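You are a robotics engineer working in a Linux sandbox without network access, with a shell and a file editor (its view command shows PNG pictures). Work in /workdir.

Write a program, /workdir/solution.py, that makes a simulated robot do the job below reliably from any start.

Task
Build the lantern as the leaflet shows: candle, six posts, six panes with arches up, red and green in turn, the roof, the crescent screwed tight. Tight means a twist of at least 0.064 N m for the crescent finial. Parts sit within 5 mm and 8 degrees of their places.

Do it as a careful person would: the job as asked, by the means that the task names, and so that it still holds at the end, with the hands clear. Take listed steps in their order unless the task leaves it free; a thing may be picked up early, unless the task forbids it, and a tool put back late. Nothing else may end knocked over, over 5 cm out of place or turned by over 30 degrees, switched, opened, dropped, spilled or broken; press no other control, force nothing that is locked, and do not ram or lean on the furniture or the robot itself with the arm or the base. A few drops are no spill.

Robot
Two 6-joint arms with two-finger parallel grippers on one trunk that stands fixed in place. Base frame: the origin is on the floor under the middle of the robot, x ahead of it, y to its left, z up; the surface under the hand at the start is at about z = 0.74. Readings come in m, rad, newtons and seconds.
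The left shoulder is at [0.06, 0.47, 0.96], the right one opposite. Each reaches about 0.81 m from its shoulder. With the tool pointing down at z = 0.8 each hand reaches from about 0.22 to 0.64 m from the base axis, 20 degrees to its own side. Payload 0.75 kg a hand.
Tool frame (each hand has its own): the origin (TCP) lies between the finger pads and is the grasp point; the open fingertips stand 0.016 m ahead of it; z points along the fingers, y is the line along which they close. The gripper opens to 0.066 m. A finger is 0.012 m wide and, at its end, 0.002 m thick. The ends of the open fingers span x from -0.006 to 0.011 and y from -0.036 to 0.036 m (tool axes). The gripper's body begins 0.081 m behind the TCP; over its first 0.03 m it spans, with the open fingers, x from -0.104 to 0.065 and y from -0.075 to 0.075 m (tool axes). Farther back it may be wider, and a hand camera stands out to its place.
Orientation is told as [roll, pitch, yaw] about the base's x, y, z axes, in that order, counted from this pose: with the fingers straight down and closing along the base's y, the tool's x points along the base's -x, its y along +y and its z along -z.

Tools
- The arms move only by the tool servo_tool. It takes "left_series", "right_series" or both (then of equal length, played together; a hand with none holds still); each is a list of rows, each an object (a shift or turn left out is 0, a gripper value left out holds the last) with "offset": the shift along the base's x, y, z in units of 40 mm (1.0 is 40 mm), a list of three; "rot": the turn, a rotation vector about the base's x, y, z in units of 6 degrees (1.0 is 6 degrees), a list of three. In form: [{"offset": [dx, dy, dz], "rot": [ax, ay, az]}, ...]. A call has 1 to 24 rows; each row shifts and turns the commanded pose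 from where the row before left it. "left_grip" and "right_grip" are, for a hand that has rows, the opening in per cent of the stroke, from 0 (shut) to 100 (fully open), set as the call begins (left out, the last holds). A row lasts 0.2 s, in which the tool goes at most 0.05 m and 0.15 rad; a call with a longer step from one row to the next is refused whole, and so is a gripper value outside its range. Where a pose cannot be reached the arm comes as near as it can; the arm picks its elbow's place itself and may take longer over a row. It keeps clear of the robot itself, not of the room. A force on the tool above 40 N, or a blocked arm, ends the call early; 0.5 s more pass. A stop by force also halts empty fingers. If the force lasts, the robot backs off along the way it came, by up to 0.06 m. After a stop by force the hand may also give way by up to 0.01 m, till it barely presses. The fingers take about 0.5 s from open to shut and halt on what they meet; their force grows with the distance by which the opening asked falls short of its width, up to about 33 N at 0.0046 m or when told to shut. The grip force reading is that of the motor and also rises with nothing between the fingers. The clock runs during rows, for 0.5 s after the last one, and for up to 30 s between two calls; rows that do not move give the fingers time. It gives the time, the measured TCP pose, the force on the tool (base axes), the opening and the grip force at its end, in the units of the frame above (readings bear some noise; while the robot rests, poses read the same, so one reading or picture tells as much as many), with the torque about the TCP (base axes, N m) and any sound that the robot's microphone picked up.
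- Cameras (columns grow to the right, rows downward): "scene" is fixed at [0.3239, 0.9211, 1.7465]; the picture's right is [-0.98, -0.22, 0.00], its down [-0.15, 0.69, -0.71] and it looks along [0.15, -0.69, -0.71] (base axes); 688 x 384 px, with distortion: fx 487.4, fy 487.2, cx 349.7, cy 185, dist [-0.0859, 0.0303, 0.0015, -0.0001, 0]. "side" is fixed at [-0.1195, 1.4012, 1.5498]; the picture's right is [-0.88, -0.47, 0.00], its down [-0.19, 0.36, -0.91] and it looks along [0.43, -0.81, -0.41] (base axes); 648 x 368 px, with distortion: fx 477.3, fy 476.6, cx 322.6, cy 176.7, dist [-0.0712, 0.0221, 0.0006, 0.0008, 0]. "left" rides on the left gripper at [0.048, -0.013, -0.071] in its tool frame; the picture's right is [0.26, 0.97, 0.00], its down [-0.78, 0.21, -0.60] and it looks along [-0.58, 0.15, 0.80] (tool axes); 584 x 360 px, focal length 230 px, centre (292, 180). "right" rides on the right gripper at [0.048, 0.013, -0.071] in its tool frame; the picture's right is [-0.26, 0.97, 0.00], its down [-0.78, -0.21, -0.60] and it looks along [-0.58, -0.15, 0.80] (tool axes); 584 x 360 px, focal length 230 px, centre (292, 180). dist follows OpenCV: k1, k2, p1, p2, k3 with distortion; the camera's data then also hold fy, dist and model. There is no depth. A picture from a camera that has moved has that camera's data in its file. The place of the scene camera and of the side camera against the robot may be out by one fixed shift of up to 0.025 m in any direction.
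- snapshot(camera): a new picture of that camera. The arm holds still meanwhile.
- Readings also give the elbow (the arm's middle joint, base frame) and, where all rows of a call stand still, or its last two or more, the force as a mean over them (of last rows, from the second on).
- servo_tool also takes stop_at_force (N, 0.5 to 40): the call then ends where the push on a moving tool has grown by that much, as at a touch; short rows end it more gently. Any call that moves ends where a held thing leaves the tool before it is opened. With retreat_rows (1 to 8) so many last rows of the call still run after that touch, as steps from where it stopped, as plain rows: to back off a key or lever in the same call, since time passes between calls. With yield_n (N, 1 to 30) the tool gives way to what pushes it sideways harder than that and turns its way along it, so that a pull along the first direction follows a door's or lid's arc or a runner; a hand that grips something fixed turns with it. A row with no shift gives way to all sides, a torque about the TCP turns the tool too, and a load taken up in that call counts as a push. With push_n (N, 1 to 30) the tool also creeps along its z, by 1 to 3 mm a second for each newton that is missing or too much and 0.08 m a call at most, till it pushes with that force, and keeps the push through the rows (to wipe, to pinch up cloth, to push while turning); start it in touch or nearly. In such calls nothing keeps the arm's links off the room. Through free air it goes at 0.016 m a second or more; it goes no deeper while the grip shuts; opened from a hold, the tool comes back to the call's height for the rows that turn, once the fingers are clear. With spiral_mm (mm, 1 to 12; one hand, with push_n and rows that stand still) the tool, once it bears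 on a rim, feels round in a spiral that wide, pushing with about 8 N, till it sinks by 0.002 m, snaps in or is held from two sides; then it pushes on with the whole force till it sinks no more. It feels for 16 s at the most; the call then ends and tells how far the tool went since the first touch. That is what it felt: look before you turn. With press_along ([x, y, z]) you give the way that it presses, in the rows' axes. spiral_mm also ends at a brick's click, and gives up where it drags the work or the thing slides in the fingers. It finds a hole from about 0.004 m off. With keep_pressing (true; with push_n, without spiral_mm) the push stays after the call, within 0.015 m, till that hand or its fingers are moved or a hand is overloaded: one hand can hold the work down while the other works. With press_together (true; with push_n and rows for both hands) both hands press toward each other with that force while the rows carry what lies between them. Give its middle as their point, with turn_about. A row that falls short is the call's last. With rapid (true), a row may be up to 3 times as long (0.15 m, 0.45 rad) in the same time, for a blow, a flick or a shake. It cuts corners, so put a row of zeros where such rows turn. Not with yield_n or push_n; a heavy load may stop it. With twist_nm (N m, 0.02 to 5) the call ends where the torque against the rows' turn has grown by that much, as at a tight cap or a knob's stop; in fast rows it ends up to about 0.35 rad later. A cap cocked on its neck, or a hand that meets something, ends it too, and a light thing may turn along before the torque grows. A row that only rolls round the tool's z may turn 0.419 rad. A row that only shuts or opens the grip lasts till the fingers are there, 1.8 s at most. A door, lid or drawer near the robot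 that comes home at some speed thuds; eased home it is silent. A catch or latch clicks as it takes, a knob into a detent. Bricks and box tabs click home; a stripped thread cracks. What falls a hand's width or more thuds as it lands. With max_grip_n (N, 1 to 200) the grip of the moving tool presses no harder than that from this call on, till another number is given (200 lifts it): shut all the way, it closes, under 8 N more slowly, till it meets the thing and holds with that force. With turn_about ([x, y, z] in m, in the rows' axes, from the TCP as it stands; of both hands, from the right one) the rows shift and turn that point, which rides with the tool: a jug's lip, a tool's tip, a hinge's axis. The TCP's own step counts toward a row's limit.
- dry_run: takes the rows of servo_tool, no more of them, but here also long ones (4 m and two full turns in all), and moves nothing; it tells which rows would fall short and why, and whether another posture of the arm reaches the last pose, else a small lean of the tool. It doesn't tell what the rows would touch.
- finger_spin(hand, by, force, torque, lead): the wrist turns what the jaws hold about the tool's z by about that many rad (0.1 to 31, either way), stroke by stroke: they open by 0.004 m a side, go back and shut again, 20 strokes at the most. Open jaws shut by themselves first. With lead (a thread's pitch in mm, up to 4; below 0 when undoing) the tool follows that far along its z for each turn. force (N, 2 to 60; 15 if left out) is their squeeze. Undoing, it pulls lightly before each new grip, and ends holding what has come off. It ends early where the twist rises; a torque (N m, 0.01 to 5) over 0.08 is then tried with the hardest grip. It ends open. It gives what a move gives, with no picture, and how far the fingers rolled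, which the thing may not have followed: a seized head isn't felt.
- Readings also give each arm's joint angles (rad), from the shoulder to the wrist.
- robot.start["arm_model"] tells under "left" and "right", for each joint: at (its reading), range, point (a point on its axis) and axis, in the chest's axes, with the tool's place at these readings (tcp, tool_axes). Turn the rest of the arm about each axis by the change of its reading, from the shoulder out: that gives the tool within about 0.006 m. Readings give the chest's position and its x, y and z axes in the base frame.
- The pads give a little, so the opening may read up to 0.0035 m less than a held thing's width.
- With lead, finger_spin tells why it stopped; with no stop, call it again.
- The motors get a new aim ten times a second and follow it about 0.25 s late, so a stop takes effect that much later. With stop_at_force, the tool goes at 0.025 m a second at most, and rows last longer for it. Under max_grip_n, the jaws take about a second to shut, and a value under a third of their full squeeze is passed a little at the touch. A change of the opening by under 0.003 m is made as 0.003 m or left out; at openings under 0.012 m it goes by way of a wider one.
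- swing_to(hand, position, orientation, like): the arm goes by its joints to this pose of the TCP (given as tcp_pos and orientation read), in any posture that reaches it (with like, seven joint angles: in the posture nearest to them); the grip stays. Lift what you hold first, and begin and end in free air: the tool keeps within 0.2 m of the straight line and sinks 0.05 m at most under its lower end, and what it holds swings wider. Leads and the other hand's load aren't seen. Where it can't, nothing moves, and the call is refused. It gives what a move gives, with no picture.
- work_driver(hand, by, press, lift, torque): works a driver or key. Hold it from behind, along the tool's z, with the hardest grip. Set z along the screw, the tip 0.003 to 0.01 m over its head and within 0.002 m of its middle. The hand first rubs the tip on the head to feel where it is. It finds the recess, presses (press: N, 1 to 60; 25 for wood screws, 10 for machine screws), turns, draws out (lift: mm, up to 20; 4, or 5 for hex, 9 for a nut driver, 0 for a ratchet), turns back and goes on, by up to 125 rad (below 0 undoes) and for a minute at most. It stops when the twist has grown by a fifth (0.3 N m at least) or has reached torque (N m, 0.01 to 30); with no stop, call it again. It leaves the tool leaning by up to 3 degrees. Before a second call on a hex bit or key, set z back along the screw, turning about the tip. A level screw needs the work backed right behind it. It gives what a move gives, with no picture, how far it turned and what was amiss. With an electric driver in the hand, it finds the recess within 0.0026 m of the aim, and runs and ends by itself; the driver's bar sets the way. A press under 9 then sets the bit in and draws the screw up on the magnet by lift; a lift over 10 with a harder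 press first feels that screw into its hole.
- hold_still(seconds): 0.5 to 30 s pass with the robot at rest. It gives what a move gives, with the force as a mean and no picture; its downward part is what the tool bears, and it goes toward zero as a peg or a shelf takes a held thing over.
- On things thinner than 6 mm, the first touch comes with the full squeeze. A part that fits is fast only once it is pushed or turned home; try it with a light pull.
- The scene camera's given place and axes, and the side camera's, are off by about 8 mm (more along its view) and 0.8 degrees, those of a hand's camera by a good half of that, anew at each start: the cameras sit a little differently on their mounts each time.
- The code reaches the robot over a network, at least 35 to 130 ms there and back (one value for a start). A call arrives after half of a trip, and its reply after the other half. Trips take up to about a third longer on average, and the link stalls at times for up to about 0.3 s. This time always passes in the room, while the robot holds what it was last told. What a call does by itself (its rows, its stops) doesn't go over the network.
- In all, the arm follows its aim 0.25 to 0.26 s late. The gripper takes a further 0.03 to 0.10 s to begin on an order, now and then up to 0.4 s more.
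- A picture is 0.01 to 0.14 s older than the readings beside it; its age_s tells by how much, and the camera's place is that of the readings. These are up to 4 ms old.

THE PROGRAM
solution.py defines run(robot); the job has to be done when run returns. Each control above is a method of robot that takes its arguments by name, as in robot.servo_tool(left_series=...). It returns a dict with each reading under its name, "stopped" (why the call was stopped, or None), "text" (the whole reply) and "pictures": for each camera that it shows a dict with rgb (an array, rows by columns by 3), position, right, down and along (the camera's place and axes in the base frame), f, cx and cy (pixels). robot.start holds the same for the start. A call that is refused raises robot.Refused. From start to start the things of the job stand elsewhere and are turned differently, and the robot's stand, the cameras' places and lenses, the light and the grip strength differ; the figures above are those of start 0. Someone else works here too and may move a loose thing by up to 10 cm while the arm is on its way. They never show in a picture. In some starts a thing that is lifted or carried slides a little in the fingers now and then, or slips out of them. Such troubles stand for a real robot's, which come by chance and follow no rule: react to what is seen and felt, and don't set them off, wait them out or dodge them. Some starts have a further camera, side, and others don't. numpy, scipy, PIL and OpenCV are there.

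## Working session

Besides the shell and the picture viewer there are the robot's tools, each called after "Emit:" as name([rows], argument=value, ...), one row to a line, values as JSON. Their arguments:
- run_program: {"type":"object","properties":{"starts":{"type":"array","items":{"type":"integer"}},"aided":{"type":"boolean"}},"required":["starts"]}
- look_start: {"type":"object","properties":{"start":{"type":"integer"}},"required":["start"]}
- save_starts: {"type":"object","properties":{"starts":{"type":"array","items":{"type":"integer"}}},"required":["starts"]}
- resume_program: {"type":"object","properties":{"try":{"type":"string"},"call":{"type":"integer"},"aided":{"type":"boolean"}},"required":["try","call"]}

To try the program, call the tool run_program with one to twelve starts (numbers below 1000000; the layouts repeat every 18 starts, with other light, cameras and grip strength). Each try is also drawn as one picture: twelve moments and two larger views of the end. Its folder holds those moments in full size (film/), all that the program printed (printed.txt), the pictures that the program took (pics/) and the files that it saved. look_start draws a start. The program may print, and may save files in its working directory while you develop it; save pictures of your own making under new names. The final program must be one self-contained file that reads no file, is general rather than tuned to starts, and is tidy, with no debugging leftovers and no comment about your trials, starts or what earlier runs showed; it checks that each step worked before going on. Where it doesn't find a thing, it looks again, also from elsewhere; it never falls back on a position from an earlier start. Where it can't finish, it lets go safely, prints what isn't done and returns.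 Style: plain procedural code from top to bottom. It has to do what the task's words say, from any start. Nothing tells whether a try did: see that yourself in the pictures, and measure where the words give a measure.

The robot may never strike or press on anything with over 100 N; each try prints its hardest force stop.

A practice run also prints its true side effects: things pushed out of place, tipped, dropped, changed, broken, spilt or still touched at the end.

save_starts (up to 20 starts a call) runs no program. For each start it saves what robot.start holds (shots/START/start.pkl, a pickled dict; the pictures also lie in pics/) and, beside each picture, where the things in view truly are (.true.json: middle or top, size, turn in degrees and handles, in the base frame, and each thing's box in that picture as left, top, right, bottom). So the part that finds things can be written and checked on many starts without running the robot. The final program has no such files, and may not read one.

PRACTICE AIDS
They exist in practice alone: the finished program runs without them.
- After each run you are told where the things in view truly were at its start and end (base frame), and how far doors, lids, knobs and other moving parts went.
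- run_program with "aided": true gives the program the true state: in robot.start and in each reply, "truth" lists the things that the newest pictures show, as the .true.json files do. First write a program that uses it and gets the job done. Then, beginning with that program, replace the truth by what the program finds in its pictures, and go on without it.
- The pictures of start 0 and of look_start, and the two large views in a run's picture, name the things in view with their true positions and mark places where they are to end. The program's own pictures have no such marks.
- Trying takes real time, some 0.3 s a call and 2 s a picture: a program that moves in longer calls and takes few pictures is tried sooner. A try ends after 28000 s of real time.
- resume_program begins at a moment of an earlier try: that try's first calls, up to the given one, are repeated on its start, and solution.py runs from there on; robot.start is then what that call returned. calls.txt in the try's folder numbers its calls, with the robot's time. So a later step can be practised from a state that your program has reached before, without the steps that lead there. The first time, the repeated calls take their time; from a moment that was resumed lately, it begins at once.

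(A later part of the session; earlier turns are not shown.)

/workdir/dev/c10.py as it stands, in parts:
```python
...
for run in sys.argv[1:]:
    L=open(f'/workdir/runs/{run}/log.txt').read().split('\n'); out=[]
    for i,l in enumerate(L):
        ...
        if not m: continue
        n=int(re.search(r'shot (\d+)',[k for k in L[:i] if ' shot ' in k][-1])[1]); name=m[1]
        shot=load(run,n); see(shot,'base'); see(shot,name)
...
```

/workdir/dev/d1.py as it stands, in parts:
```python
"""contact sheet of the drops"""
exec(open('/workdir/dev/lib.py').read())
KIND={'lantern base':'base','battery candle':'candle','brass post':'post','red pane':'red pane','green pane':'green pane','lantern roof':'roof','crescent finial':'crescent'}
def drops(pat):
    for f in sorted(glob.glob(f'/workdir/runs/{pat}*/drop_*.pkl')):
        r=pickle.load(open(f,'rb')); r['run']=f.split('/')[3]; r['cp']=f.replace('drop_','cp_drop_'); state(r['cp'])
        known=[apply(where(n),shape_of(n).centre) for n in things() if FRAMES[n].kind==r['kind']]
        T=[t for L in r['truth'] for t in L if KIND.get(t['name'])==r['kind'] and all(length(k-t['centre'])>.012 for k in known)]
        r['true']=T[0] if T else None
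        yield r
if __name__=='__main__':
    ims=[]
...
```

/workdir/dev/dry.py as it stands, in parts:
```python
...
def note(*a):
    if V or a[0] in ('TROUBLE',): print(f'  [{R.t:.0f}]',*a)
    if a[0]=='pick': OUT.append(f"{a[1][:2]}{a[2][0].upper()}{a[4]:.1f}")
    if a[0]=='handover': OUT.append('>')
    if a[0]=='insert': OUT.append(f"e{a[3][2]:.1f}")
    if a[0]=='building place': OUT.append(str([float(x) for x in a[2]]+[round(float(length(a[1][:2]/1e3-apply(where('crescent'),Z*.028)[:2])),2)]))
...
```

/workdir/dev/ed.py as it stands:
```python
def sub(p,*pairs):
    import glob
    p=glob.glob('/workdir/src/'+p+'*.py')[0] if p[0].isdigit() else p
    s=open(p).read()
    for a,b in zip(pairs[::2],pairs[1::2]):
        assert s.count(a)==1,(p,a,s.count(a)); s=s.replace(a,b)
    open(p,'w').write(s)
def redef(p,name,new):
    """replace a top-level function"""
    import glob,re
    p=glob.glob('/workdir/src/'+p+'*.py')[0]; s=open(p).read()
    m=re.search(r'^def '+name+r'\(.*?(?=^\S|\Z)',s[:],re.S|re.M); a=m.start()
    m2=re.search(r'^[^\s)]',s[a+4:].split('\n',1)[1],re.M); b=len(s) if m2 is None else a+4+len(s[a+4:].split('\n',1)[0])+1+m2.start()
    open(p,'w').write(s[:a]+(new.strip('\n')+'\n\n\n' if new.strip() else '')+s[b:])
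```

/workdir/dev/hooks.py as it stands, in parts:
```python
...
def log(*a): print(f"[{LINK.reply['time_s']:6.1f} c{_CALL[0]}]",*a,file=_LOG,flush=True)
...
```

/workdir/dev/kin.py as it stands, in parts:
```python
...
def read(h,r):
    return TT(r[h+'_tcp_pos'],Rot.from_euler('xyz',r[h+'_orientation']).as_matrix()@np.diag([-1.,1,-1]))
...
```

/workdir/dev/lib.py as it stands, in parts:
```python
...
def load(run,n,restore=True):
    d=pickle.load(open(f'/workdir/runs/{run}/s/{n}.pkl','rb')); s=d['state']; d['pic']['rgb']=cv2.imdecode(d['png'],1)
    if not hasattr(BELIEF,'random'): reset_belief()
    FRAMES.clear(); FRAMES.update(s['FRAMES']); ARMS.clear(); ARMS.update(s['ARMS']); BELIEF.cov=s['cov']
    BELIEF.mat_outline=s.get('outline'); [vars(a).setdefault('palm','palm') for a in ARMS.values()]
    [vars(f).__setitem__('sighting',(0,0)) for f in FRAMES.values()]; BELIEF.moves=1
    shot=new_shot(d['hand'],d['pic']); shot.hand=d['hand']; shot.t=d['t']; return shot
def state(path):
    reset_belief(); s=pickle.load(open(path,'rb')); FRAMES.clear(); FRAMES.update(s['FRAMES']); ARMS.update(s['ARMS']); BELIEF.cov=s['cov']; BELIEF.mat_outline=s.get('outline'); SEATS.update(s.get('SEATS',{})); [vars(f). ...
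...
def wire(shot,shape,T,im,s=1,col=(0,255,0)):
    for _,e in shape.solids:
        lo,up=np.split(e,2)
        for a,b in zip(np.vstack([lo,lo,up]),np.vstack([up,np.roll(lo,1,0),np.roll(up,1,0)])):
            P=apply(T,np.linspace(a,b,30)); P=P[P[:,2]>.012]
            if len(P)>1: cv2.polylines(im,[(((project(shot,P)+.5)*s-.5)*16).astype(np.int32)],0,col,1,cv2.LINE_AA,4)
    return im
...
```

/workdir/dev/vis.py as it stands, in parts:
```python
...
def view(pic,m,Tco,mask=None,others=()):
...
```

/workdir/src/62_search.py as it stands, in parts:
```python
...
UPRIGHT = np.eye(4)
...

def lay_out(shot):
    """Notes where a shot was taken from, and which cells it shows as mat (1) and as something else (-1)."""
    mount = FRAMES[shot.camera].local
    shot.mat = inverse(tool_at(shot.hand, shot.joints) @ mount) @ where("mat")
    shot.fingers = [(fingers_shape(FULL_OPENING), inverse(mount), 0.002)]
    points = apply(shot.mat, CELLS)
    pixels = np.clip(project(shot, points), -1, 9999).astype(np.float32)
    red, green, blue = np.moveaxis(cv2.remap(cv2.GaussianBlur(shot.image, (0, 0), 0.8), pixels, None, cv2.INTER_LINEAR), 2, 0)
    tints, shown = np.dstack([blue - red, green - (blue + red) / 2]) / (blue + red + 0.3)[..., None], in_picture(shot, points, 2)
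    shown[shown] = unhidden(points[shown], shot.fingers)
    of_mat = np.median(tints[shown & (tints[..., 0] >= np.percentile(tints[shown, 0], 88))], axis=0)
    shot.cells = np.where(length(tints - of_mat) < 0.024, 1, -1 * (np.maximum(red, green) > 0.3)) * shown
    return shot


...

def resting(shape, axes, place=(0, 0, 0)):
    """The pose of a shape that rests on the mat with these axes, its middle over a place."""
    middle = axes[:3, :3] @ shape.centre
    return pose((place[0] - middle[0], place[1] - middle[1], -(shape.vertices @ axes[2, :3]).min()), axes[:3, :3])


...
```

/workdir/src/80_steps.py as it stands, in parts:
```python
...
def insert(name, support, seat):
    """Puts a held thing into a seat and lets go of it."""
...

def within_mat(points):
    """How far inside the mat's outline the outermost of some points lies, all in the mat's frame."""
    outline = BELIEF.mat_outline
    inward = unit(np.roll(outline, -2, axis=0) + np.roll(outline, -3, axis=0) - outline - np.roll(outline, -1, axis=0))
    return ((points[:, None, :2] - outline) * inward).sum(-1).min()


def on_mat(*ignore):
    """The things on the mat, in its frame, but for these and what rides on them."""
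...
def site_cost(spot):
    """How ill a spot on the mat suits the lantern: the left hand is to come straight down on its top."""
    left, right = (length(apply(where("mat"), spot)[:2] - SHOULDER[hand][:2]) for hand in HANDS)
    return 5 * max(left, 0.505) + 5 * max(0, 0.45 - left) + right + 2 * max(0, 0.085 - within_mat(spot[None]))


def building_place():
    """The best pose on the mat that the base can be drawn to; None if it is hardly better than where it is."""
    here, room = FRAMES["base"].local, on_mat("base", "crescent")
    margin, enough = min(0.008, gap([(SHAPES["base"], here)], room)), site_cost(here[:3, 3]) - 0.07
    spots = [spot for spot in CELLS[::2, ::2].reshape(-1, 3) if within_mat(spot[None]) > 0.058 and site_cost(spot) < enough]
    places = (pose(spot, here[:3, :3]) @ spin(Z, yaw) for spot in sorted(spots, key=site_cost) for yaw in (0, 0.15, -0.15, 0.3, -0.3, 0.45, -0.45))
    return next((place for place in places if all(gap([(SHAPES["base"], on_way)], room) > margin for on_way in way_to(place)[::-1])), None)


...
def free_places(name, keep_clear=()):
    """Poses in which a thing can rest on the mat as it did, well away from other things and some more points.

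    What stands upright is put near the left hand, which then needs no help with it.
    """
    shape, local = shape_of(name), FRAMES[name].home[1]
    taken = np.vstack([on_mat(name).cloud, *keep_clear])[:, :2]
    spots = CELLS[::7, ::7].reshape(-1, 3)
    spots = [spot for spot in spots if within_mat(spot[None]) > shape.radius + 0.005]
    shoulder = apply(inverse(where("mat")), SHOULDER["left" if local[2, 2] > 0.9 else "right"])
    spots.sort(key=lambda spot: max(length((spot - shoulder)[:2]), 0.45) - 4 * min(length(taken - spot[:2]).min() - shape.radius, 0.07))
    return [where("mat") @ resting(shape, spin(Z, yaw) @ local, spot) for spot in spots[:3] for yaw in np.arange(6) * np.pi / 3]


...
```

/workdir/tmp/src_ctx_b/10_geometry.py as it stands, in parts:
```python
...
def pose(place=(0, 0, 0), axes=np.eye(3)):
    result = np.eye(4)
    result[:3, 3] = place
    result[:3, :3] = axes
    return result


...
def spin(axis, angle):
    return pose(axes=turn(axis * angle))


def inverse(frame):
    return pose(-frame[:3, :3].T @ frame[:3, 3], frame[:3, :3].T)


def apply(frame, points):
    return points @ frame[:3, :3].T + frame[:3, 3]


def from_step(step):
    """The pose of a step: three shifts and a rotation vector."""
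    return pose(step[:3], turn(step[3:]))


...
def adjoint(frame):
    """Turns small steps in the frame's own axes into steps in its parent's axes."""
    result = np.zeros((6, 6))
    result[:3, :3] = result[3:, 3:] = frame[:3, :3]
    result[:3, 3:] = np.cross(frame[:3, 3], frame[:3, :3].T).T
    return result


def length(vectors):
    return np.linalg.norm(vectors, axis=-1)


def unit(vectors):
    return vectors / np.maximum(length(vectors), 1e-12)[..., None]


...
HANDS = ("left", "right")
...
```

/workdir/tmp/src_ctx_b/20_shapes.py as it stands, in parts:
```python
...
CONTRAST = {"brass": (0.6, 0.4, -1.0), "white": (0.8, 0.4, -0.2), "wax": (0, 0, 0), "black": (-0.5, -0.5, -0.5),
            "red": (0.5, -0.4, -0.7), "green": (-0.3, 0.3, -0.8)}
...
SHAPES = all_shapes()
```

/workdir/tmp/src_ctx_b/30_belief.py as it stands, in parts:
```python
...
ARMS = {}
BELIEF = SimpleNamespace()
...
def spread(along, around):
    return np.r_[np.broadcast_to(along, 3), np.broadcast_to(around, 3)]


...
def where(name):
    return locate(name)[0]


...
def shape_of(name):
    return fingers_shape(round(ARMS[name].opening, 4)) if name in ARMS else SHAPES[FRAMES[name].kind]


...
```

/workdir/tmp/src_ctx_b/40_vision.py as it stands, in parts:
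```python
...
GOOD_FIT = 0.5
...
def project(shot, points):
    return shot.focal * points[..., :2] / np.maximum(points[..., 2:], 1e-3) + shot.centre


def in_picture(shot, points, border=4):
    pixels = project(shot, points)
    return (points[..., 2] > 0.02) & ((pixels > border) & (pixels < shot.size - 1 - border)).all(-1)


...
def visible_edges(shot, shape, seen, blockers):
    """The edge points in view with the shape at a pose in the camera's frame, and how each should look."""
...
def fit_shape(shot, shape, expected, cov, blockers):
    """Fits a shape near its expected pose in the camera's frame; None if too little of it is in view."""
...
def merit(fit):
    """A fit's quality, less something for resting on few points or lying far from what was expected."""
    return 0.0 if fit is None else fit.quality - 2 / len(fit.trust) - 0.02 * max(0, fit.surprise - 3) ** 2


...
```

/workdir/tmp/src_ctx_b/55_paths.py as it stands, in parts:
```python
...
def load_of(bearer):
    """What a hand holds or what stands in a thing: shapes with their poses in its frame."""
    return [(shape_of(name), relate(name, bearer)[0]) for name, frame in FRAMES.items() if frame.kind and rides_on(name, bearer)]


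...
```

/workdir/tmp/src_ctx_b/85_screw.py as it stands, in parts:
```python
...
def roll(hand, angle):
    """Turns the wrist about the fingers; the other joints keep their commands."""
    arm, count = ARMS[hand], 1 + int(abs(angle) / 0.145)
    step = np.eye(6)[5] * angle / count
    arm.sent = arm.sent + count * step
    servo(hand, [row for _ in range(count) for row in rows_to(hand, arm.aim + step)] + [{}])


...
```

View /tmp/s.png

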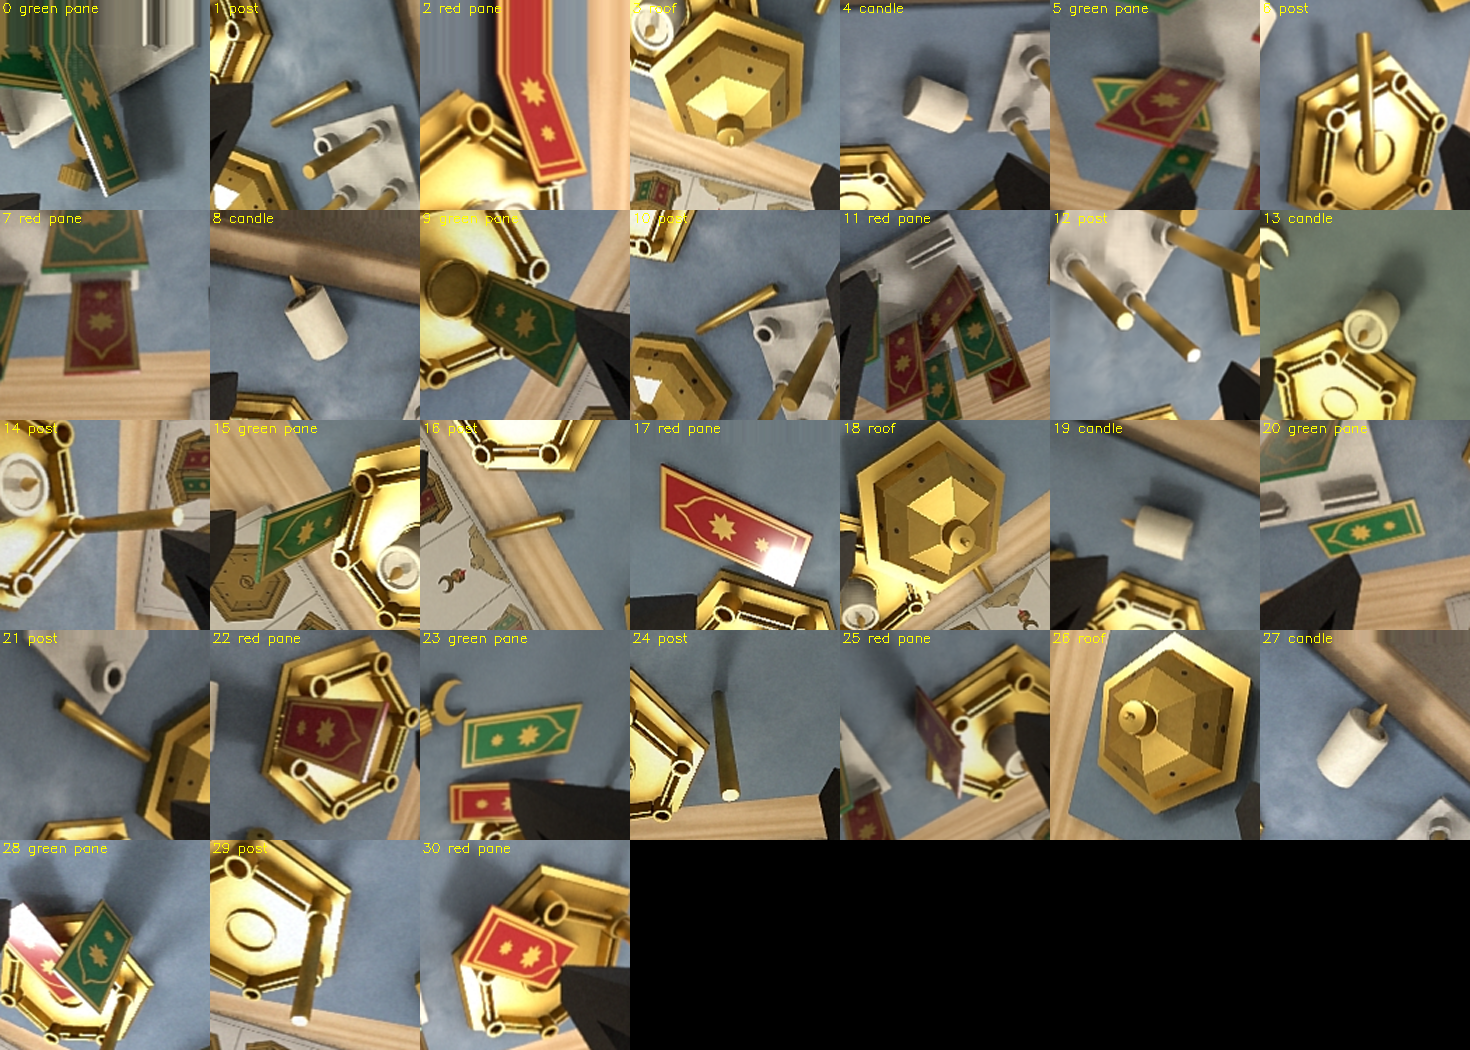

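```bash
cd /workdir; cat > src/63_fallen.py <<'E'
# ---------------------------------------------------------------- finding what has fallen
# A fallen thing may lie any way. Each pixel tells whether its tint suits that thing better than
# what should be there; the poses that cover such pixels in all shots are then checked by fits.

COLOURS = ["table", "mat", *CONTRAST]
TINT_STEP, TINT_BINS = 0.0125, 100


def tint_bins(shot):
    bins = np.clip(tints_of(cv2.GaussianBlur(shot.image, (0, 0), 0.6)) / TINT_STEP + TINT_BINS / 2, 0, TINT_BINS - 1).astype(int)
    return bins[..., 0], bins[..., 1]


def expected_colours(shot):
    """For each pixel of a shot, the number of the colour that the known things put there."""
    edge = np.linspace(BELIEF.mat_outline, np.roll(BELIEF.mat_outline, 1, axis=0), 40).reshape(-1, 2)
    patches = [("mat", apply(shot.mat, np.c_[edge, 0 * edge[:, 0]]))]
    parts = [(shape, shot.mat @ local) for shape, local in load_of("mat")]
    parts.sort(key=lambda part: (part[0].centre[2] > 0.02, -length(apply(part[1], part[0].centre))))
    patches += [(shape.colour, apply(frame, vertices)) for shape, frame, *_ in parts + shot.fingers for _, vertices in shape.solids]
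    colours = np.zeros(shot.size[::-1], np.uint8)
    for colour, points in patches:
        pixels = np.round(np.clip(project(shot, points), -30000, 30000)).astype(np.int32)
        cv2.fillConvexPoly(colours, cv2.convexHull(pixels), COLOURS.index(colour))
    return colours


def learn_tints(shots):
    """Notes how often each colour shows in each tint, for each hand's camera."""
    for hand, arm in ARMS.items():
        counts = np.zeros((len(COLOURS), TINT_BINS, TINT_BINS))
        for shot in shots:
            np.add.at(counts, (expected_colours(shot), *tint_bins(shot)), shot.hand == hand)
        arm.tints = np.array([cv2.GaussianBlur(count, (0, 0), 1) / max(count.sum(), 1) for count in counts])


def evidence(shot, colour):
    """For each pixel, from -1 to 1, how much it speaks for a thing of a colour; known things may also hide that."""
    tints, expected, bins = ARMS[shot.hand].tints + 1e-4, expected_colours(shot), tint_bins(shot)
    odds = np.log(tints[COLOURS.index(colour)][bins] / tints[(expected, *bins)]) / 2
    lowest = np.select([expected <= COLOURS.index("mat"), expected == COLOURS.index("black")], [-1, 0], -0.4)
    return np.pad(cv2.GaussianBlur(np.clip(odds, lowest, 1), (0, 0), 1), 1)


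def support_at(points, views):
    """The mean evidence of all views at some points in the mat's frame; there is none for points below the table."""
    total = 0
    for shot, picture in views:
        pixels = np.clip(project(shot, apply(shot.mat, points)) + 1.5, 0, shot.size + 1).astype(int)
        total = total + picture[pixels[..., 1], pixels[..., 0]]
    return np.where(points[..., 2] > -0.012, total / len(views), -1)


def likely_poses(shape, views, near):
    """Climbs from many random poses near a spot to those with the most evidence; returns the best ones that differ."""
    random = BELIEF.random
    body = random.uniform(shape.cloud.min(0), shape.cloud.max(0), (3000, 3))
    body = body[(shape.planes[..., :3] @ body.T + shape.planes[..., 3:]).max(1).min(0) < 0][:60] - shape.centre
    spots = random.uniform((*near[:2] - 0.22, 0), (*near[:2] + 0.22, 0.08), (150000, 3))
    middles = spots[np.argsort(-support_at(spots, views) - 0.1 * random.normal(size=len(spots)))[:600]]
    axes, scores = Rotation.random(len(middles), random_state=random).as_matrix(), np.full(len(middles), -1.0)
    for index, size in enumerate(np.geomspace(0.03, 0.002, 160)):
        steps = random.normal(size=(len(middles), 6)) * size * random.uniform(0, 1, (len(middles), 1))
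        new_middles, new_axes = middles + steps[:, :3] / 2, Rotation.from_rotvec(steps[:, 3:] / shape.radius).as_matrix() @ axes
        new_scores = support_at(body @ new_axes.transpose(0, 2, 1) + new_middles[:, None], views).mean(1)
        better = new_scores > scores
        middles[better], axes[better], scores[better] = new_middles[better], new_axes[better], new_scores[better]
        if index in (40, 80):
            kept = np.argsort(-scores)[:len(scores) // 2]
            middles, axes, scores = middles[kept], axes[kept], scores[kept]
    chosen = []
    for index in np.argsort(-scores):
        if len(chosen) < 5 and all(length(middles[index] - middles[old]) + shape.radius * length(np.cross(axes[index, :, 2], axes[old, :, 2]))
                                   > 0.012 for old in chosen):
            chosen.append(index)
    return [(scores[index], pose(middles[index], axes[index]) @ pose(-shape.centre)) for index in chosen]


E
python3 - <<'E'
import sys; sys.path.insert(0,'/workdir/dev')
from ed import *
sub('62','''def lay_out(shot):''','''def tints_of(image):
    """How blue rather than red, and how green, each pixel is; shade changes that little."""
    red, green, blue = np.moveaxis(image, 2, 0)
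    return np.dstack([blue - red, green - (blue + red) / 2]) / (blue + red + 0.3)[..., None]


def lay_out(shot):''',
'''    red, green, blue = np.moveaxis(cv2.remap(cv2.GaussianBlur(shot.image, (0, 0), 0.8), pixels, None, cv2.INTER_LINEAR), 2, 0)
    tints, shown = np.dstack([blue - red, green - (blue + red) / 2]) / (blue + red + 0.3)[..., None], in_picture(shot, points, 2)
''','''    colours = cv2.remap(cv2.GaussianBlur(shot.image, (0, 0), 0.8), pixels, None, cv2.INTER_LINEAR)
    tints, shown = tints_of(colours), in_picture(shot, points, 2)
''',"-1 * (np.maximum(red, green) > 0.3))","-1 * (colours[..., :2].max(2) > 0.3))")
E
cat > dev/d2.py <<'E'
"""offline search for dropped things"""
exec(open('/workdir/dev/d1.py').read().split("if __name__")[0])
def prepare(r):
    run=r['run']; L=open(f'/workdir/runs/{run}/log.txt').read()
    import re
    last=int(re.findall(r'shot (\d+)',L[:L.index('detect roof')])[-1])
    sv=[load(run,n) for n in range(3,last+1)]; load(run,last+1)
    sv=[lay_out(s) for s in sv]; learn_tints(sv); T={h:ARMS[h].tints for h in HANDS}
    shots=[]
    for n,M in r['shots']: s=lay_out(load(run,n)); s.mat=M; shots.append(s)
    state(r['cp'])
    for h in HANDS: ARMS[h].tints=T[h]
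    return shots
def crop(r,shot,im,n=210):
    u=project(shot,apply(shot.mat@inverse(where('mat')),np.array(r['true']['centre'])))
    return cv2.resize(cv2.getRectSubPix(im,(180,180),tuple(map(float,u))),(n,n))
def axis_error(r,place):
    t=r['true']; W=where('mat')@place; c=apply(W,SHAPES[r['kind']].centre)
    return round(1e3*length(c-t['centre'])),round(abs(np.degrees(np.arccos(abs(W[2,2])))-min(t['tilt'],180-t['tilt'])))
if __name__=='__main__':
    ims=[]; show=[int(a) for a in sys.argv[2:]]
    for i,r in enumerate(drops(sys.argv[1])):
        if show and i not in show: continue
        shots=prepare(r); shape=SHAPES[r['kind']]; t=time.time(); views=[(s,evidence(s,shape.colour)) for s in shots]
        P=likely_poses(shape,views,apply(inverse(where('mat')),r['point']))
        print(i,r['kind'],f'{time.time()-t:.1f}s',[(round(float(s),2),*axis_error(r,p)) for s,p in P],flush=True)
        if show: ims.append(np.hstack([crop(r,s,wire(s,shape,s.mat@P[0][1],np.dstack(3*[(e[1:-1,1:-1]*127+127).astype(np.uint8)]))) for s,e in views]+[crop(r,shots[0],shots[0].rgb)]))
    if ims: cv2.imwrite('/tmp/s.png',np.vstack(ims)[...,::-1])
E
python3 dev/d2.py 040
```

```text
0 green pane 0.6s [(0.69, 12, 1), (0.67, 8, 5), (0.67, 11, 2), (0.63, 15, 5), (0.63, 14, 4)]
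1 post 0.6s [(0.97, 6, 0), (0.89, 14, 4), (0.82, 13, 5), (0.72, 5, 2), (0.64, 28, 5)]
2 red pane 0.6s [(0.61, 8, 13), (0.6, 12, 5), (0.6, 17, 9), (0.59, 22, 17), (0.59, 24, 22)]
3 roof 0.6s [(0.83, 24, 16), (0.82, 20, 16), (0.81, 22, 11), (0.81, 29, 9), (0.81, 28, 12)]
4 candle 0.7s [(1.0, 6, 8), (1.0, 5, 9), (0.99, 16, 64), (0.99, 15, 47), (0.99, 9, 37)]
5 green pane 0.7s [(0.53, 21, 27), (0.53, 1, 7), (0.52, 25, 31), (0.51, 28, 24), (0.51, 17, 20)]
6 post 0.7s [(0.36, 109, 70), (0.36, 107, 58), (0.36, 114, 59), (0.35, 117, 66), (0.35, 109, 55)]
7 red pane 0.7s [(0.87, 5, 1), (0.79, 6, 6), (0.75, 4, 4), (0.75, 9, 6)]
8 candle 0.7s [(0.98, 11, 51), (0.98, 9, 28), (0.97, 11, 39), (0.96, 17, 52), (0.96, 17, 77)]
9 green pane 0.8s [(0.39, 1, 11), (0.34, 211, 42), (0.33, 207, 41), (0.31, 198, 40), (0.31, 207, 37)]
10 post 0.7s [(0.87, 4, 3), (0.78, 11, 7), (0.72, 10, 2), (0.68, 12, 1), (0.61, 22, 2)]
11 red pane 0.7s [(0.54, 9, 6), (0.54, 6, 4), (0.5, 10, 12), (0.5, 7, 4), (0.47, 10, 16)]
12 post 0.8s [(0.76, 8, 1), (0.74, 6, 2), (0.62, 13, 3), (0.57, 23, 2), (0.5, 23, 2)]
13 candle 0.7s [(0.99, 7, 3), (0.99, 11, 9), (0.99, 17, 6), (0.99, 19, 7), (0.98, 10, 11)]
14 post 0.7s [(0.6, 199, 62), (0.6, 199, 68), (0.6, 207, 60), (0.6, 189, 64), (0.6, 188, 72)]
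15 green pane 0.7s [(0.27, 179, 88), (0.25, 179, 82), (0.19, 169, 68), (0.17, 6, 4), (0.15, 6, 11)]
16 post 0.7s [(0.81, 2, 0), (0.58, 10, 2), (0.4, 98, 47), (0.4, 244, 35), (0.4, 234, 33)]
17 red pane 0.7s [(0.55, 4, 1), (0.48, 6, 8), (0.47, 17, 9), (0.46, 24, 2), (0.46, 15, 8)]
18 roof 0.7s [(0.94, 43, 55), (0.94, 35, 58), (0.93, 38, 46), (0.93, 45, 61), (0.93, 43, 52)]
19 candle 0.7s [(1.0, 5, 4), (0.99, 6, 11), (0.98, 7, 43), (0.98, 9, 25), (0.97, 3, 22)]
20 green pane 0.7s [(0.57, 5, 1), (0.49, 7, 10), (0.49, 25, 2), (0.48, 280, 41), (0.47, 15, 5)]
21 post 0.7s [(0.97, 5, 2), (0.88, 11, 6), (0.82, 18, 1), (0.75, 9, 3), (0.7, 28, 3)]
22 red pane 0.7s [(0.56, 90, 18), (0.56, 88, 10), (0.54, 89, 29), (0.52, 85, 24), (0.5, 69, 35)]
23 green pane 0.8s [(0.77, 4, 4), (0.74, 9, 8), (0.71, 4, 11), (0.69, 11, 9), (0.66, 14, 6)]
24 post 0.7s [(0.66, 11, 1), (0.56, 10, 1), (0.49, 24, 1), (0.4, 313, 57), (0.4, 317, 71)]
25 red pane 0.7s [(0.85, 6, 1), (0.78, 9, 4), (0.76, 10, 11), (0.76, 8, 7), (0.76, 12, 5)]
26 roof 0.7s [(0.99, 18, 8), (0.99, 13, 2), (0.99, 13, 3), (0.99, 24, 8), (0.98, 27, 14)]
27 candle 0.7s [(0.99, 13, 35), (0.99, 20, 61), (0.98, 21, 72), (0.98, 10, 26), (0.98, 13, 47)]
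28 green pane 0.7s [(0.64, 9, 1), (0.55, 12, 3), (0.54, 122, 28), (0.51, 125, 26), (0.51, 129, 21)]
29 post 0.7s [(0.6, 290, 63), (0.6, 305, 47), (0.6, 274, 52), (0.6, 300, 49), (0.6, 303, 68)]
30 red pane 0.6s [(0.46, 4, 7), (0.45, 5, 15), (0.44, 3, 12), (0.44, 11, 16), (0.43, 8, 15)]
```

```bash
cd /workdir; sed -i 's/(180,180),tuple/(300,300),tuple/' dev/d2.py; python3 dev/d2.py 040 6 14 15 22 29 18
```

```text
6 post 0.7s [(0.36, 109, 70), (0.36, 107, 58), (0.36, 114, 59), (0.35, 117, 66), (0.35, 109, 55)]
14 post 0.7s [(0.6, 199, 62), (0.6, 199, 68), (0.6, 207, 60), (0.6, 189, 64), (0.6, 188, 72)]
15 green pane 0.8s [(0.27, 179, 88), (0.25, 179, 82), (0.19, 169, 68), (0.17, 6, 4), (0.15, 6, 11)]
18 roof 0.8s [(0.94, 43, 55), (0.94, 35, 58), (0.93, 38, 46), (0.93, 45, 61), (0.93, 43, 52)]
22 red pane 0.7s [(0.56, 90, 18), (0.56, 88, 10), (0.54, 89, 29), (0.52, 85, 24), (0.5, 69, 35)]
29 post 0.7s [(0.6, 290, 63), (0.6, 305, 47), (0.6, 274, 52), (0.6, 300, 49), (0.6, 303, 68)]
```

View /tmp/s.png

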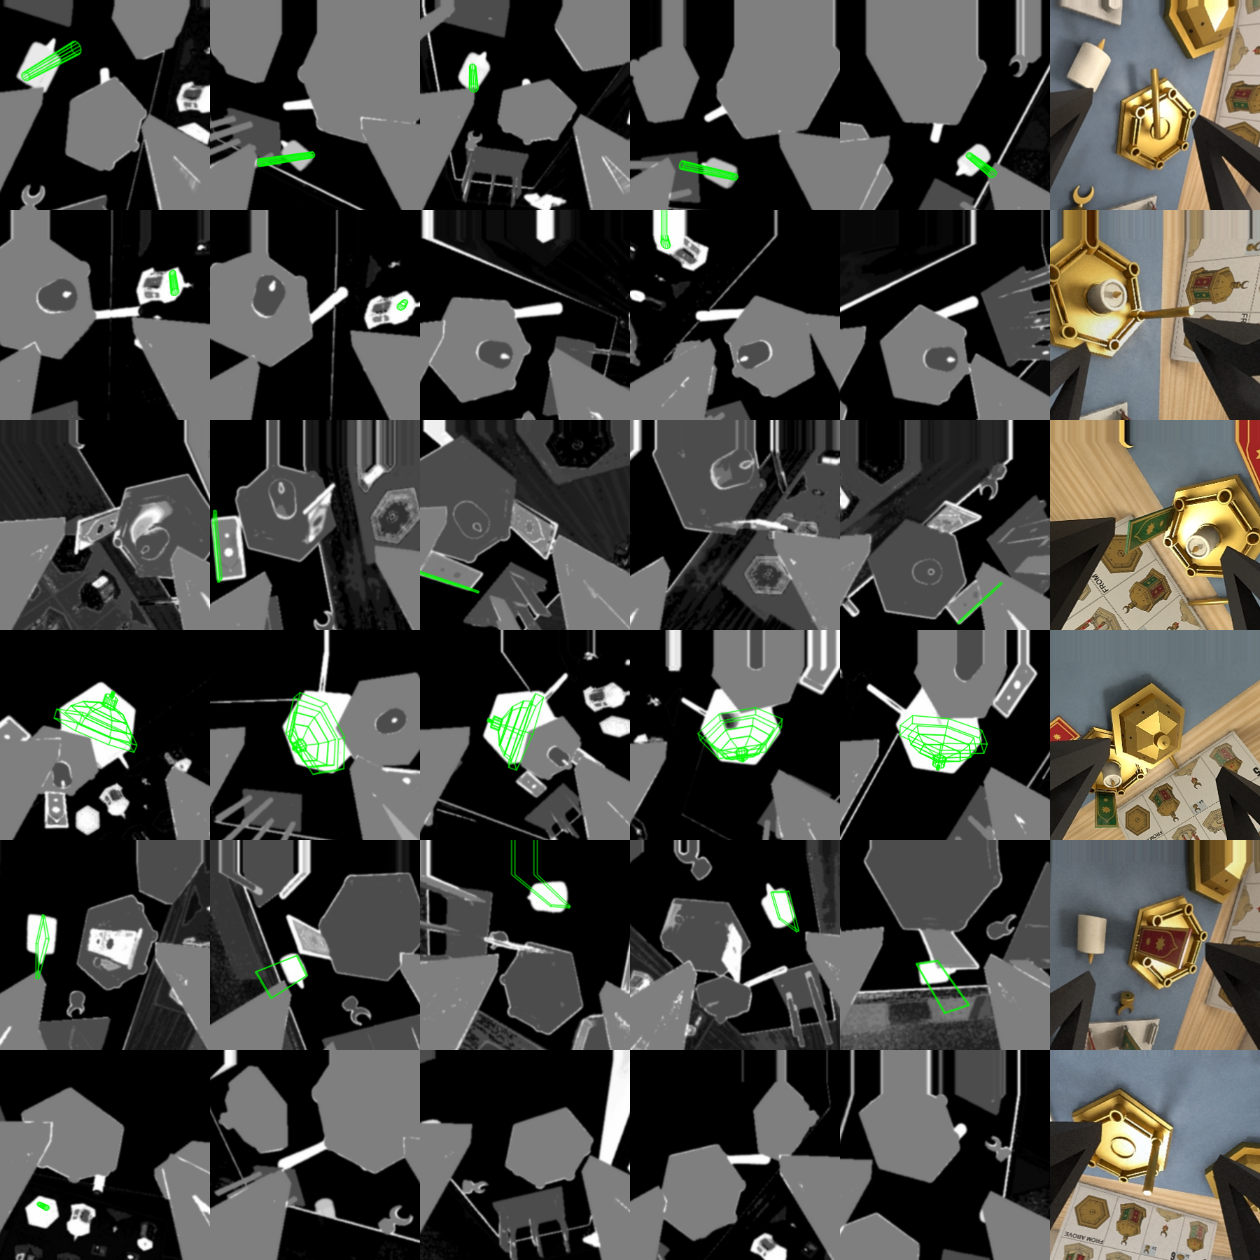

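```bash
cd /workdir; python3 - <<'E'
import sys; sys.path.insert(0,'/workdir/dev')
from ed import *
redef('80','within_mat','')
sub('80',"within_mat(spot[None]))","within_mat(spot))","within_mat(spot[None]) > 0.058","within_mat(spot) > 0.058","within_mat(spot[None]) > shape","within_mat(spot) > shape")
sub('62','def resting(shape','''def within_mat(points):
    """How far inside the mat's outline points lie, in the mat's frame."""
    outline = BELIEF.mat_outline
    inward = unit(np.roll(outline, -2, axis=0) - np.roll(outline, -1, axis=0))
    return (points[..., :2] @ inward.T - (outline * inward).sum(1)).min(-1)


def resting(shape''')
redef('63','support_at','''
def evidence_at(points, views):
    """The evidence of each view at some points in the mat's frame."""
    cells = [np.clip(project(shot, apply(shot.mat, points)) + 1.5, 0, shot.size + 1).astype(int) for shot, _ in views]
    return np.array([picture[cell[..., 1], cell[..., 0]] for cell, (_, picture) in zip(cells, views)])


def probes_of(shape):
    """Points just under a shape's skin, and as many just outside it, from its middle."""
    points = BELIEF.random.uniform(shape.cloud.min(0) - 0.008, shape.cloud.max(0) + 0.008, (6000, 3))
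    depths = (shape.planes[..., :3] @ points.T + shape.planes[..., 3:]).max(1).min(0)
    return np.vstack([points[(low < depths) & (depths < high)][:70] for low, high in ((-0.004, 0), (0.004, 0.008))]) - shape.centre


def pose_scores(probes, middles, axes, views):
    """How well poses cover the evidence and no more than that, lie low, and keep above mat and table."""
    points = probes @ axes.transpose(0, 2, 1) + middles[:, None]
    inside, outside = np.split(evidence_at(points, views), 2, -1)
    body = np.split(points, 2, 1)[0]
    sunk = np.maximum(np.where(within_mat(body) > 0, 0, -MAT_THICKNESS) - body[..., 2], 0).max(1)
    return inside.mean((0, 2)) - 0.7 * np.maximum(outside, 0).mean((0, 2)) - middles[:, 2] - 30 * sunk
''')
redef('63','likely_poses','''
def likely_poses(shape, views, near):
    """Climbs from many random poses near a spot to those with the best scores; returns the best ones that differ."""
    random, probes = BELIEF.random, probes_of(shape)
    spots = random.uniform((*near[:2] - 0.22, 0), (*near[:2] + 0.22, 0.08), (150000, 3))
    spots = spots[within_mat(spots) > -0.03]
    middles = spots[np.argsort(-evidence_at(spots, views).mean(0) + 0.15 * random.normal(size=len(spots)))[:800]]
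    axes, scores = Rotation.random(len(middles), random_state=random).as_matrix(), np.full(len(middles), -np.inf)
    for index, size in enumerate(np.geomspace(0.03, 0.003, 240)):
        steps = random.normal(size=(len(middles), 6)) * size * random.uniform(0, 1, (len(middles), 1))
        new_middles, new_axes = middles + steps[:, :3] / 2, Rotation.from_rotvec(steps[:, 3:] / shape.radius).as_matrix() @ axes
        new_scores = pose_scores(probes, new_middles, new_axes, views)
        better = new_scores > scores
        middles[better], axes[better], scores[better] = new_middles[better], new_axes[better], new_scores[better]
        if index in (50, 100):
            kept = np.argsort(-scores)[:len(scores) // 2]
            middles, axes, scores = middles[kept], axes[kept], scores[kept]
    ends, chosen = np.c_[middles, shape.radius * axes[:, :, 2]], []
    for index in np.argsort(-scores):
        if len(chosen) < 10 and (length(ends[chosen] - ends[index]) > 0.015).all():
            chosen.append(index)
    return [pose(middles[index], axes[index]) @ pose(-shape.centre) for index in chosen]


def fit_in_all(shape, place, shots):
    """Fits a shape near a pose on the mat in each shot in turn; returns how well it then suits them all, and the pose."""
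    about_middle = adjoint(pose(shape.centre))
    cov, floor = (about_middle @ np.diag(spread(size, size / shape.radius) ** 2) @ about_middle.T for size in (0.005, 0.0006))
    views = [(shot, shot.fingers + [(other, shot.mat @ local, 0.001) for other, local in load_of("mat")]) for shot in shots]
    views.sort(key=lambda view: -len(visible_edges(view[0], shape, view[0].mat @ place, view[1]).points))
    trusts = [np.zeros(40)]
    for shot, blockers in views[:6]:
        fit = fit_shape(shot, shape, shot.mat @ place, cov + floor, blockers)
        if merit(fit) > GOOD_FIT:
            damping = np.linalg.inv(np.eye(6) + fit.weight @ floor)
            cov = np.linalg.inv(np.linalg.inv(cov) + damping @ fit.weight)
            place = place @ from_step(cov @ damping @ fit.pull)
    for shot, blockers in views[:6]:
        if fit := fit_shape(shot, shape, shot.mat @ place, floor, blockers):
            trusts.append(fit.trust)
    return np.concatenate(trusts).mean(), place
''')
sub('63','TINT_STEP, TINT_BINS = 0.0125, 100','TINT_STEP, TINT_BINS = 0.0125, 100\nMAT_THICKNESS = 0.012')
sub('/workdir/dev/d2.py',"""        print(i,r['kind'],f'{time.time()-t:.1f}s',[(round(float(s),2),*axis_error(r,p)) for s,p in P],flush=True)""",
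"""        F=[fit_in_all(shape,p,shots) for p in P]; o=np.argsort([-f[0] for f in F])
        print(i,r['kind'],f'{time.time()-t:.1f}s',axis_error(r,P[0]),[(int(k),round(float(F[k][0]),2),*axis_error(r,F[k][1])) for k in o[:6]],flush=True); P=[F[o[0]]]""")
E
python3 dev/d2.py 040
```

```text
0 green pane 3.6s (10, 1) [(2, 0.73, 9, 0), (6, 0.73, 9, 1), (0, 0.73, 9, 1), (3, 0.73, 9, 1), (1, 0.63, 9, 0), (5, 0.6, 10, 0)]
1 post 3.4s (11, 2) [(1, 0.75, 9, 0), (2, 0.75, 9, 1), (0, 0.75, 9, 0), (6, 0.75, 10, 2), (3, 0.66, 18, 5), (8, 0.64, 2, 13)]
2 red pane 3.6s (11, 3) [(0, 0.58, 13, 0), (1, 0.5, 15, 5), (2, 0.48, 12, 3), (7, 0.44, 9, 11), (4, 0.41, 22, 4), (9, 0.4, 22, 17)]
3 roof 4.7s (24, 4) [(2, 0.75, 9, 0), (0, 0.74, 9, 0), (4, 0.74, 9, 0), (5, 0.74, 9, 0), (1, 0.74, 9, 0), (9, 0.26, 18, 13)]
4 candle 2.7s (4, 1) [(0, 0.68, 5, 1), (1, 0.64, 19, 1), (2, 0.64, 19, 0)]
5 green pane 4.5s (2, 1) [(3, 0.58, 4, 2), (1, 0.58, 5, 1), (0, 0.5, 6, 5), (4, 0.4, 22, 5), (2, 0.39, 22, 10), (5, 0.38, 21, 20)]
6 post 4.4s (1, 1) [(0, 0.59, 4, 1), (6, 0.59, 4, 0), (8, 0.5, 11, 6), (1, 0.48, 13, 12), (2, 0.34, 13, 21), (7, 0.32, 14, 16)]
7 red pane 3.6s (5, 1) [(0, 0.7, 4, 0), (1, 0.45, 9, 5)]
8 candle 3.8s (3, 6) [(0, 0.72, 2, 1), (3, 0.72, 2, 1), (2, 0.7, 18, 2), (4, 0.7, 18, 2), (1, 0.52, 3, 18)]
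9 green pane 4.0s (9, 1) [(0, 0.8, 5, 0), (6, 0.8, 5, 0), (9, 0.38, 182, 90), (5, 0.2, 202, 49), (1, 0.15, 214, 44), (3, 0.15, 219, 36)]
10 post 4.0s (4, 3) [(1, 0.77, 4, 0), (0, 0.77, 4, 0), (3, 0.76, 4, 2), (2, 0.68, 12, 7), (5, 0.65, 15, 1), (7, 0.62, 13, 1)]
11 red pane 3.9s (9, 7) [(0, 0.72, 5, 1), (1, 0.71, 6, 0), (5, 0.71, 5, 1), (9, 0.7, 7, 1), (7, 0.69, 7, 1), (2, 0.64, 5, 0)]
12 post 3.8s (6, 1) [(0, 0.77, 5, 0), (1, 0.77, 5, 0), (2, 0.72, 9, 1), (7, 0.35, 225, 60), (9, 0.33, 236, 62), (4, 0.32, 225, 69)]
13 candle 3.7s (12, 1) [(0, 0.69, 10, 0), (2, 0.66, 20, 4), (3, 0.41, 21, 21), (4, 0.35, 12, 25), (7, 0.32, 22, 40), (6, 0.31, 10, 42)]
14 post 3.8s (7, 3) [(1, 0.72, 3, 1), (0, 0.72, 3, 0), (5, 0.66, 10, 1), (2, 0.58, 23, 1), (8, 0.39, 123, 47), (4, 0.35, 153, 57)]
15 green pane 4.2s (170, 84) [(9, 0.78, 4, 0), (5, 0.59, 5, 3), (8, 0.48, 172, 84), (4, 0.46, 319, 20), (2, 0.45, 316, 69), (3, 0.42, 173, 85)]
16 post 4.1s (4, 1) [(1, 0.79, 4, 1), (0, 0.79, 4, 1), (2, 0.77, 7, 3), (4, 0.77, 7, 3), (5, 0.59, 17, 0), (3, 0.58, 18, 1)]
17 red pane 4.7s (7, 0) [(8, 0.74, 5, 1), (4, 0.74, 5, 0), (2, 0.74, 4, 0), (5, 0.53, 5, 4), (9, 0.48, 22, 1), (0, 0.47, 11, 1)]
18 roof 7.7s (29, 20) [(8, 0.47, 7, 10), (1, 0.34, 28, 20), (7, 0.32, 22, 10), (3, 0.31, 34, 28), (2, 0.31, 24, 11), (0, 0.3, 29, 20)]
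19 candle 3.5s (5, 4) [(2, 0.64, 21, 1), (1, 0.64, 21, 1), (0, 0.63, 5, 6)]
20 green pane 4.6s (7, 2) [(3, 0.52, 340, 19), (1, 0.48, 6, 1), (6, 0.42, 9, 2), (0, 0.39, 16, 4), (7, 0.35, 12, 7), (2, 0.3, 13, 3)]
21 post 4.4s (5, 2) [(0, 0.72, 4, 0), (1, 0.71, 4, 0), (2, 0.63, 13, 0), (5, 0.62, 23, 0), (3, 0.62, 5, 3), (4, 0.6, 33, 1)]
22 red pane 4.9s (6, 4) [(0, 0.73, 4, 0), (2, 0.73, 4, 0), (1, 0.56, 8, 1), (6, 0.15, 83, 29), (8, 0.12, 66, 42), (4, 0.12, 84, 25)]
23 green pane 5.0s (6, 1) [(9, 0.7, 6, 1), (0, 0.54, 6, 3), (1, 0.52, 14, 0), (2, 0.41, 17, 3), (4, 0.39, 20, 11), (6, 0.37, 34, 10)]
24 post 4.2s (8, 2) [(0, 0.74, 9, 0), (1, 0.64, 10, 1), (2, 0.44, 29, 6), (6, 0.43, 151, 45), (3, 0.41, 180, 40), (8, 0.35, 144, 53)]
25 red pane 5.0s (7, 2) [(2, 0.76, 7, 0), (0, 0.76, 7, 0), (1, 0.61, 12, 1), (4, 0.53, 17, 1), (3, 0.52, 17, 1), (6, 0.41, 23, 9)]
26 roof 6.8s (23, 18) [(2, 0.77, 12, 0), (4, 0.77, 12, 0), (0, 0.77, 12, 0), (8, 0.77, 12, 0), (9, 0.77, 12, 0), (1, 0.36, 21, 20)]
27 candle 3.7s (7, 8) [(0, 0.7, 6, 0), (1, 0.7, 6, 0), (4, 0.69, 26, 1), (2, 0.69, 26, 1), (3, 0.53, 6, 12)]
28 green pane 5.4s (8, 0) [(2, 0.77, 7, 1), (0, 0.77, 7, 0), (1, 0.62, 7, 1), (3, 0.47, 22, 1), (4, 0.19, 129, 37), (7, 0.17, 152, 80)]
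29 post 4.3s (259, 49) [(3, 0.64, 7, 1), (1, 0.4, 277, 47), (2, 0.37, 253, 47), (5, 0.37, 242, 39), (0, 0.36, 253, 64), (4, 0.32, 240, 38)]
30 red pane 4.9s (7, 3) [(0, 0.49, 7, 2), (5, 0.49, 13, 2), (2, 0.45, 20, 1), (4, 0.44, 16, 1), (1, 0.41, 15, 8), (7, 0.38, 9, 17)]
```

```bash
cd /workdir; python3 - <<'E'
import sys; sys.path.insert(0,'/workdir/dev')
from ed import *
sub('63','''def likely_poses(shape, views, near):''','''def likely_poses(shape, probes, views, near):''',
"    random, probes = BELIEF.random, probes_of(shape)\n","    random = BELIEF.random\n",
'''    return np.concatenate(trusts).mean(), place
''','''    return np.concatenate(trusts).mean(), place


def detect_fallen(name, shots, near):
    """Fits a thing that may lie any way near a spot: the best merit, and its pose on the mat."""
    shape = shape_of(name)
    views, probes = [(shot, evidence(shot, shape.colour)) for shot in shots], probes_of(shape)
    end_over_end = pose(shape.cloud.mean(0)) @ spin(X, np.pi) @ pose(-shape.cloud.mean(0))
    places = likely_poses(shape, probes, views, near)
    for _ in range(3):
        merits, places = map(np.array, zip(*(fit_in_all(shape, place, shots) for place in places)))
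        scores = pose_scores(probes, places[:, :3, :3] @ shape.centre + places[:, :3, 3], places[:, :3, :3], views)
        order = np.argsort(-merits - 0.3 * np.maximum(scores, -0.3))
        best = merits[order[0]], places[order[0]]
        note("fallen", name, merits[order[:4]], scores[order[:4]])
        places = [place @ turned for place in places[order[:3]] for turned in (UPRIGHT, end_over_end)]
    return best
''')
s=open('/workdir/dev/d2.py').read(); s=s[:s.index("        shots=prepare(r)")]+'''        shots=prepare(r); shape=SHAPES[r['kind']]; t=time.time(); N=[]; note=lambda *a:N.append(a)
        m,P=detect_fallen(r['name'],shots,apply(inverse(where('mat')),r['point'])); np.set_printoptions(precision=2)
        print(i,r['kind'],f'{time.time()-t:.1f}s',round(m,2),axis_error(r,P),N[0][2][:1],*N[-1][2:],flush=True)
        if show: ims.append(np.hstack([crop(r,s,wire(s,shape,s.mat@P,s.rgb.copy()),250) for s in shots]))
    if ims: cv2.imwrite('/tmp/s.png',np.vstack(ims)[...,::-1])
'''
open('/workdir/dev/d2.py','w').write(s.replace('(300,300)','(170,170)'))
E
python3 dev/d2.py 040
```

```text
0 green pane 5.9s 0.73 (9, 1) [0.73] [0.73 0.73 0.73 0.57] [0.49 0.49 0.46 0.43]
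1 post 5.5s 0.75 (9, 0) [0.75] [0.75 0.75 0.75 0.75] [0.81 0.81 0.82 0.81]
2 red pane 6.5s 0.59 (12, 1) [0.58] [0.59 0.56 0.56 0.53] [ 0.16  0.07  0.05 -0.11]
3 roof 8.2s 0.74 (9, 0) [0.74] [0.74 0.75 0.74 0.28] [0.37 0.34 0.34 0.23]
4 candle 4.5s 0.68 (5, 1) [0.68] [0.68 0.68 0.68 0.63] [0.72 0.63 0.62 0.64]
5 green pane 5.4s 0.58 (5, 1) [0.58] [0.58 0.57 0.56 0.54] [0.21 0.22 0.09 0.05]
6 post 5.8s 0.59 (4, 1) [0.59] [0.59 0.58 0.58 0.59] [0.19 0.2  0.2  0.12]
7 red pane 5.0s 0.7 (4, 0) [0.7] [0.7 0.7 0.7 0.4] [0.56 0.55 0.55 0.38]
8 candle 4.8s 0.72 (2, 1) [0.72] [0.72 0.72 0.72 0.7 ] [0.63 0.63 0.56 0.61]
9 green pane 5.2s 0.8 (5, 0) [0.8] [0.8  0.8  0.8  0.66] [0.18 0.18 0.18 0.09]
10 post 5.0s 0.77 (4, 0) [0.77] [0.77 0.77 0.78 0.77] [0.74 0.74 0.72 0.71]
11 red pane 5.2s 0.72 (5, 1) [0.72] [0.72 0.72 0.72 0.64] [0.33 0.32 0.3  0.34]
12 post 4.9s 0.77 (5, 0) [0.77] [0.77 0.77 0.77 0.77] [0.65 0.64 0.64 0.6 ]
13 candle 5.1s 0.69 (10, 0) [0.69] [0.69 0.69 0.69 0.68] [0.65 0.63 0.63 0.1 ]
14 post 5.2s 0.72 (3, 0) [0.72] [0.72 0.72 0.72 0.73] [0.52 0.51 0.51 0.42]
15 green pane 5.9s 0.78 (3, 0) [0.78] [0.78 0.78 0.78 0.62] [ 0.   -0.   -0.02 -0.12]
16 post 5.6s 0.79 (4, 0) [0.79] [0.79 0.79 0.79 0.79] [0.67 0.65 0.64 0.62]
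17 red pane 6.7s 0.74 (5, 0) [0.74] [0.74 0.74 0.53 0.42] [ 0.28  0.25  0.11 -0.23]
18 roof 10.2s 0.75 (4, 0) [0.47] [0.75 0.75 0.33 0.33] [0.39 0.39 0.55 0.26]
19 candle 4.3s 0.63 (5, 6) [0.63] [0.63 0.64 0.64 0.63] [0.71 0.63 0.63 0.65]
20 green pane 5.1s 0.53 (338, 17) [0.48] [0.53 0.52 0.52 0.52] [-0.09 -0.08 -0.08 -0.1 ]
21 post 5.6s 0.72 (3, 0) [0.72] [0.72 0.72 0.72 0.71] [0.81 0.81 0.81 0.81]
22 red pane 6.8s 0.73 (4, 0) [0.73] [0.73 0.73 0.73 0.56] [0.28 0.27 0.28 0.22]
23 green pane 6.7s 0.71 (5, 0) [0.7] [0.71 0.7  0.54 0.54] [0.45 0.44 0.31 0.29]
24 post 5.5s 0.74 (9, 0) [0.74] [0.74 0.74 0.74 0.74] [0.55 0.55 0.51 0.43]
25 red pane 6.7s 0.76 (7, 0) [0.76] [0.76 0.76 0.76 0.6 ] [0.58 0.58 0.58 0.56]
26 roof 10.0s 0.77 (12, 0) [0.77] [0.77 0.77 0.77 0.31] [0.42 0.42 0.41 0.06]
27 candle 5.1s 0.71 (6, 0) [0.7] [0.71 0.7  0.71 0.69] [0.67 0.65 0.6  0.61]
28 green pane 6.9s 0.77 (7, 0) [0.77] [0.77 0.77 0.77 0.61] [0.4  0.39 0.39 0.25]
29 post 5.6s 0.64 (7, 1) [0.64] [0.64 0.6  0.6  0.6 ] [0.24 0.21 0.12 0.13]
30 red pane 6.7s 0.56 (6, 1) [0.49] [0.56 0.48 0.46 0.44] [0.22 0.06 0.11 0.12]
```

```bash
cd /workdir; python3 dev/d2.py 040 20 2 5 30 19
```

```text
2 red pane 6.5s 0.59 (12, 1) [0.58] [0.59 0.56 0.56 0.53] [ 0.16  0.07  0.05 -0.11]
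5 green pane 5.7s 0.58 (5, 1) [0.58] [0.58 0.57 0.56 0.54] [0.21 0.22 0.09 0.05]
19 candle 4.4s 0.63 (5, 6) [0.63] [0.63 0.64 0.64 0.63] [0.71 0.63 0.63 0.65]
20 green pane 5.9s 0.53 (338, 17) [0.48] [0.53 0.52 0.52 0.52] [-0.09 -0.08 -0.08 -0.1 ]
30 red pane 6.4s 0.56 (6, 1) [0.49] [0.56 0.48 0.46 0.44] [0.22 0.06 0.11 0.12]
```

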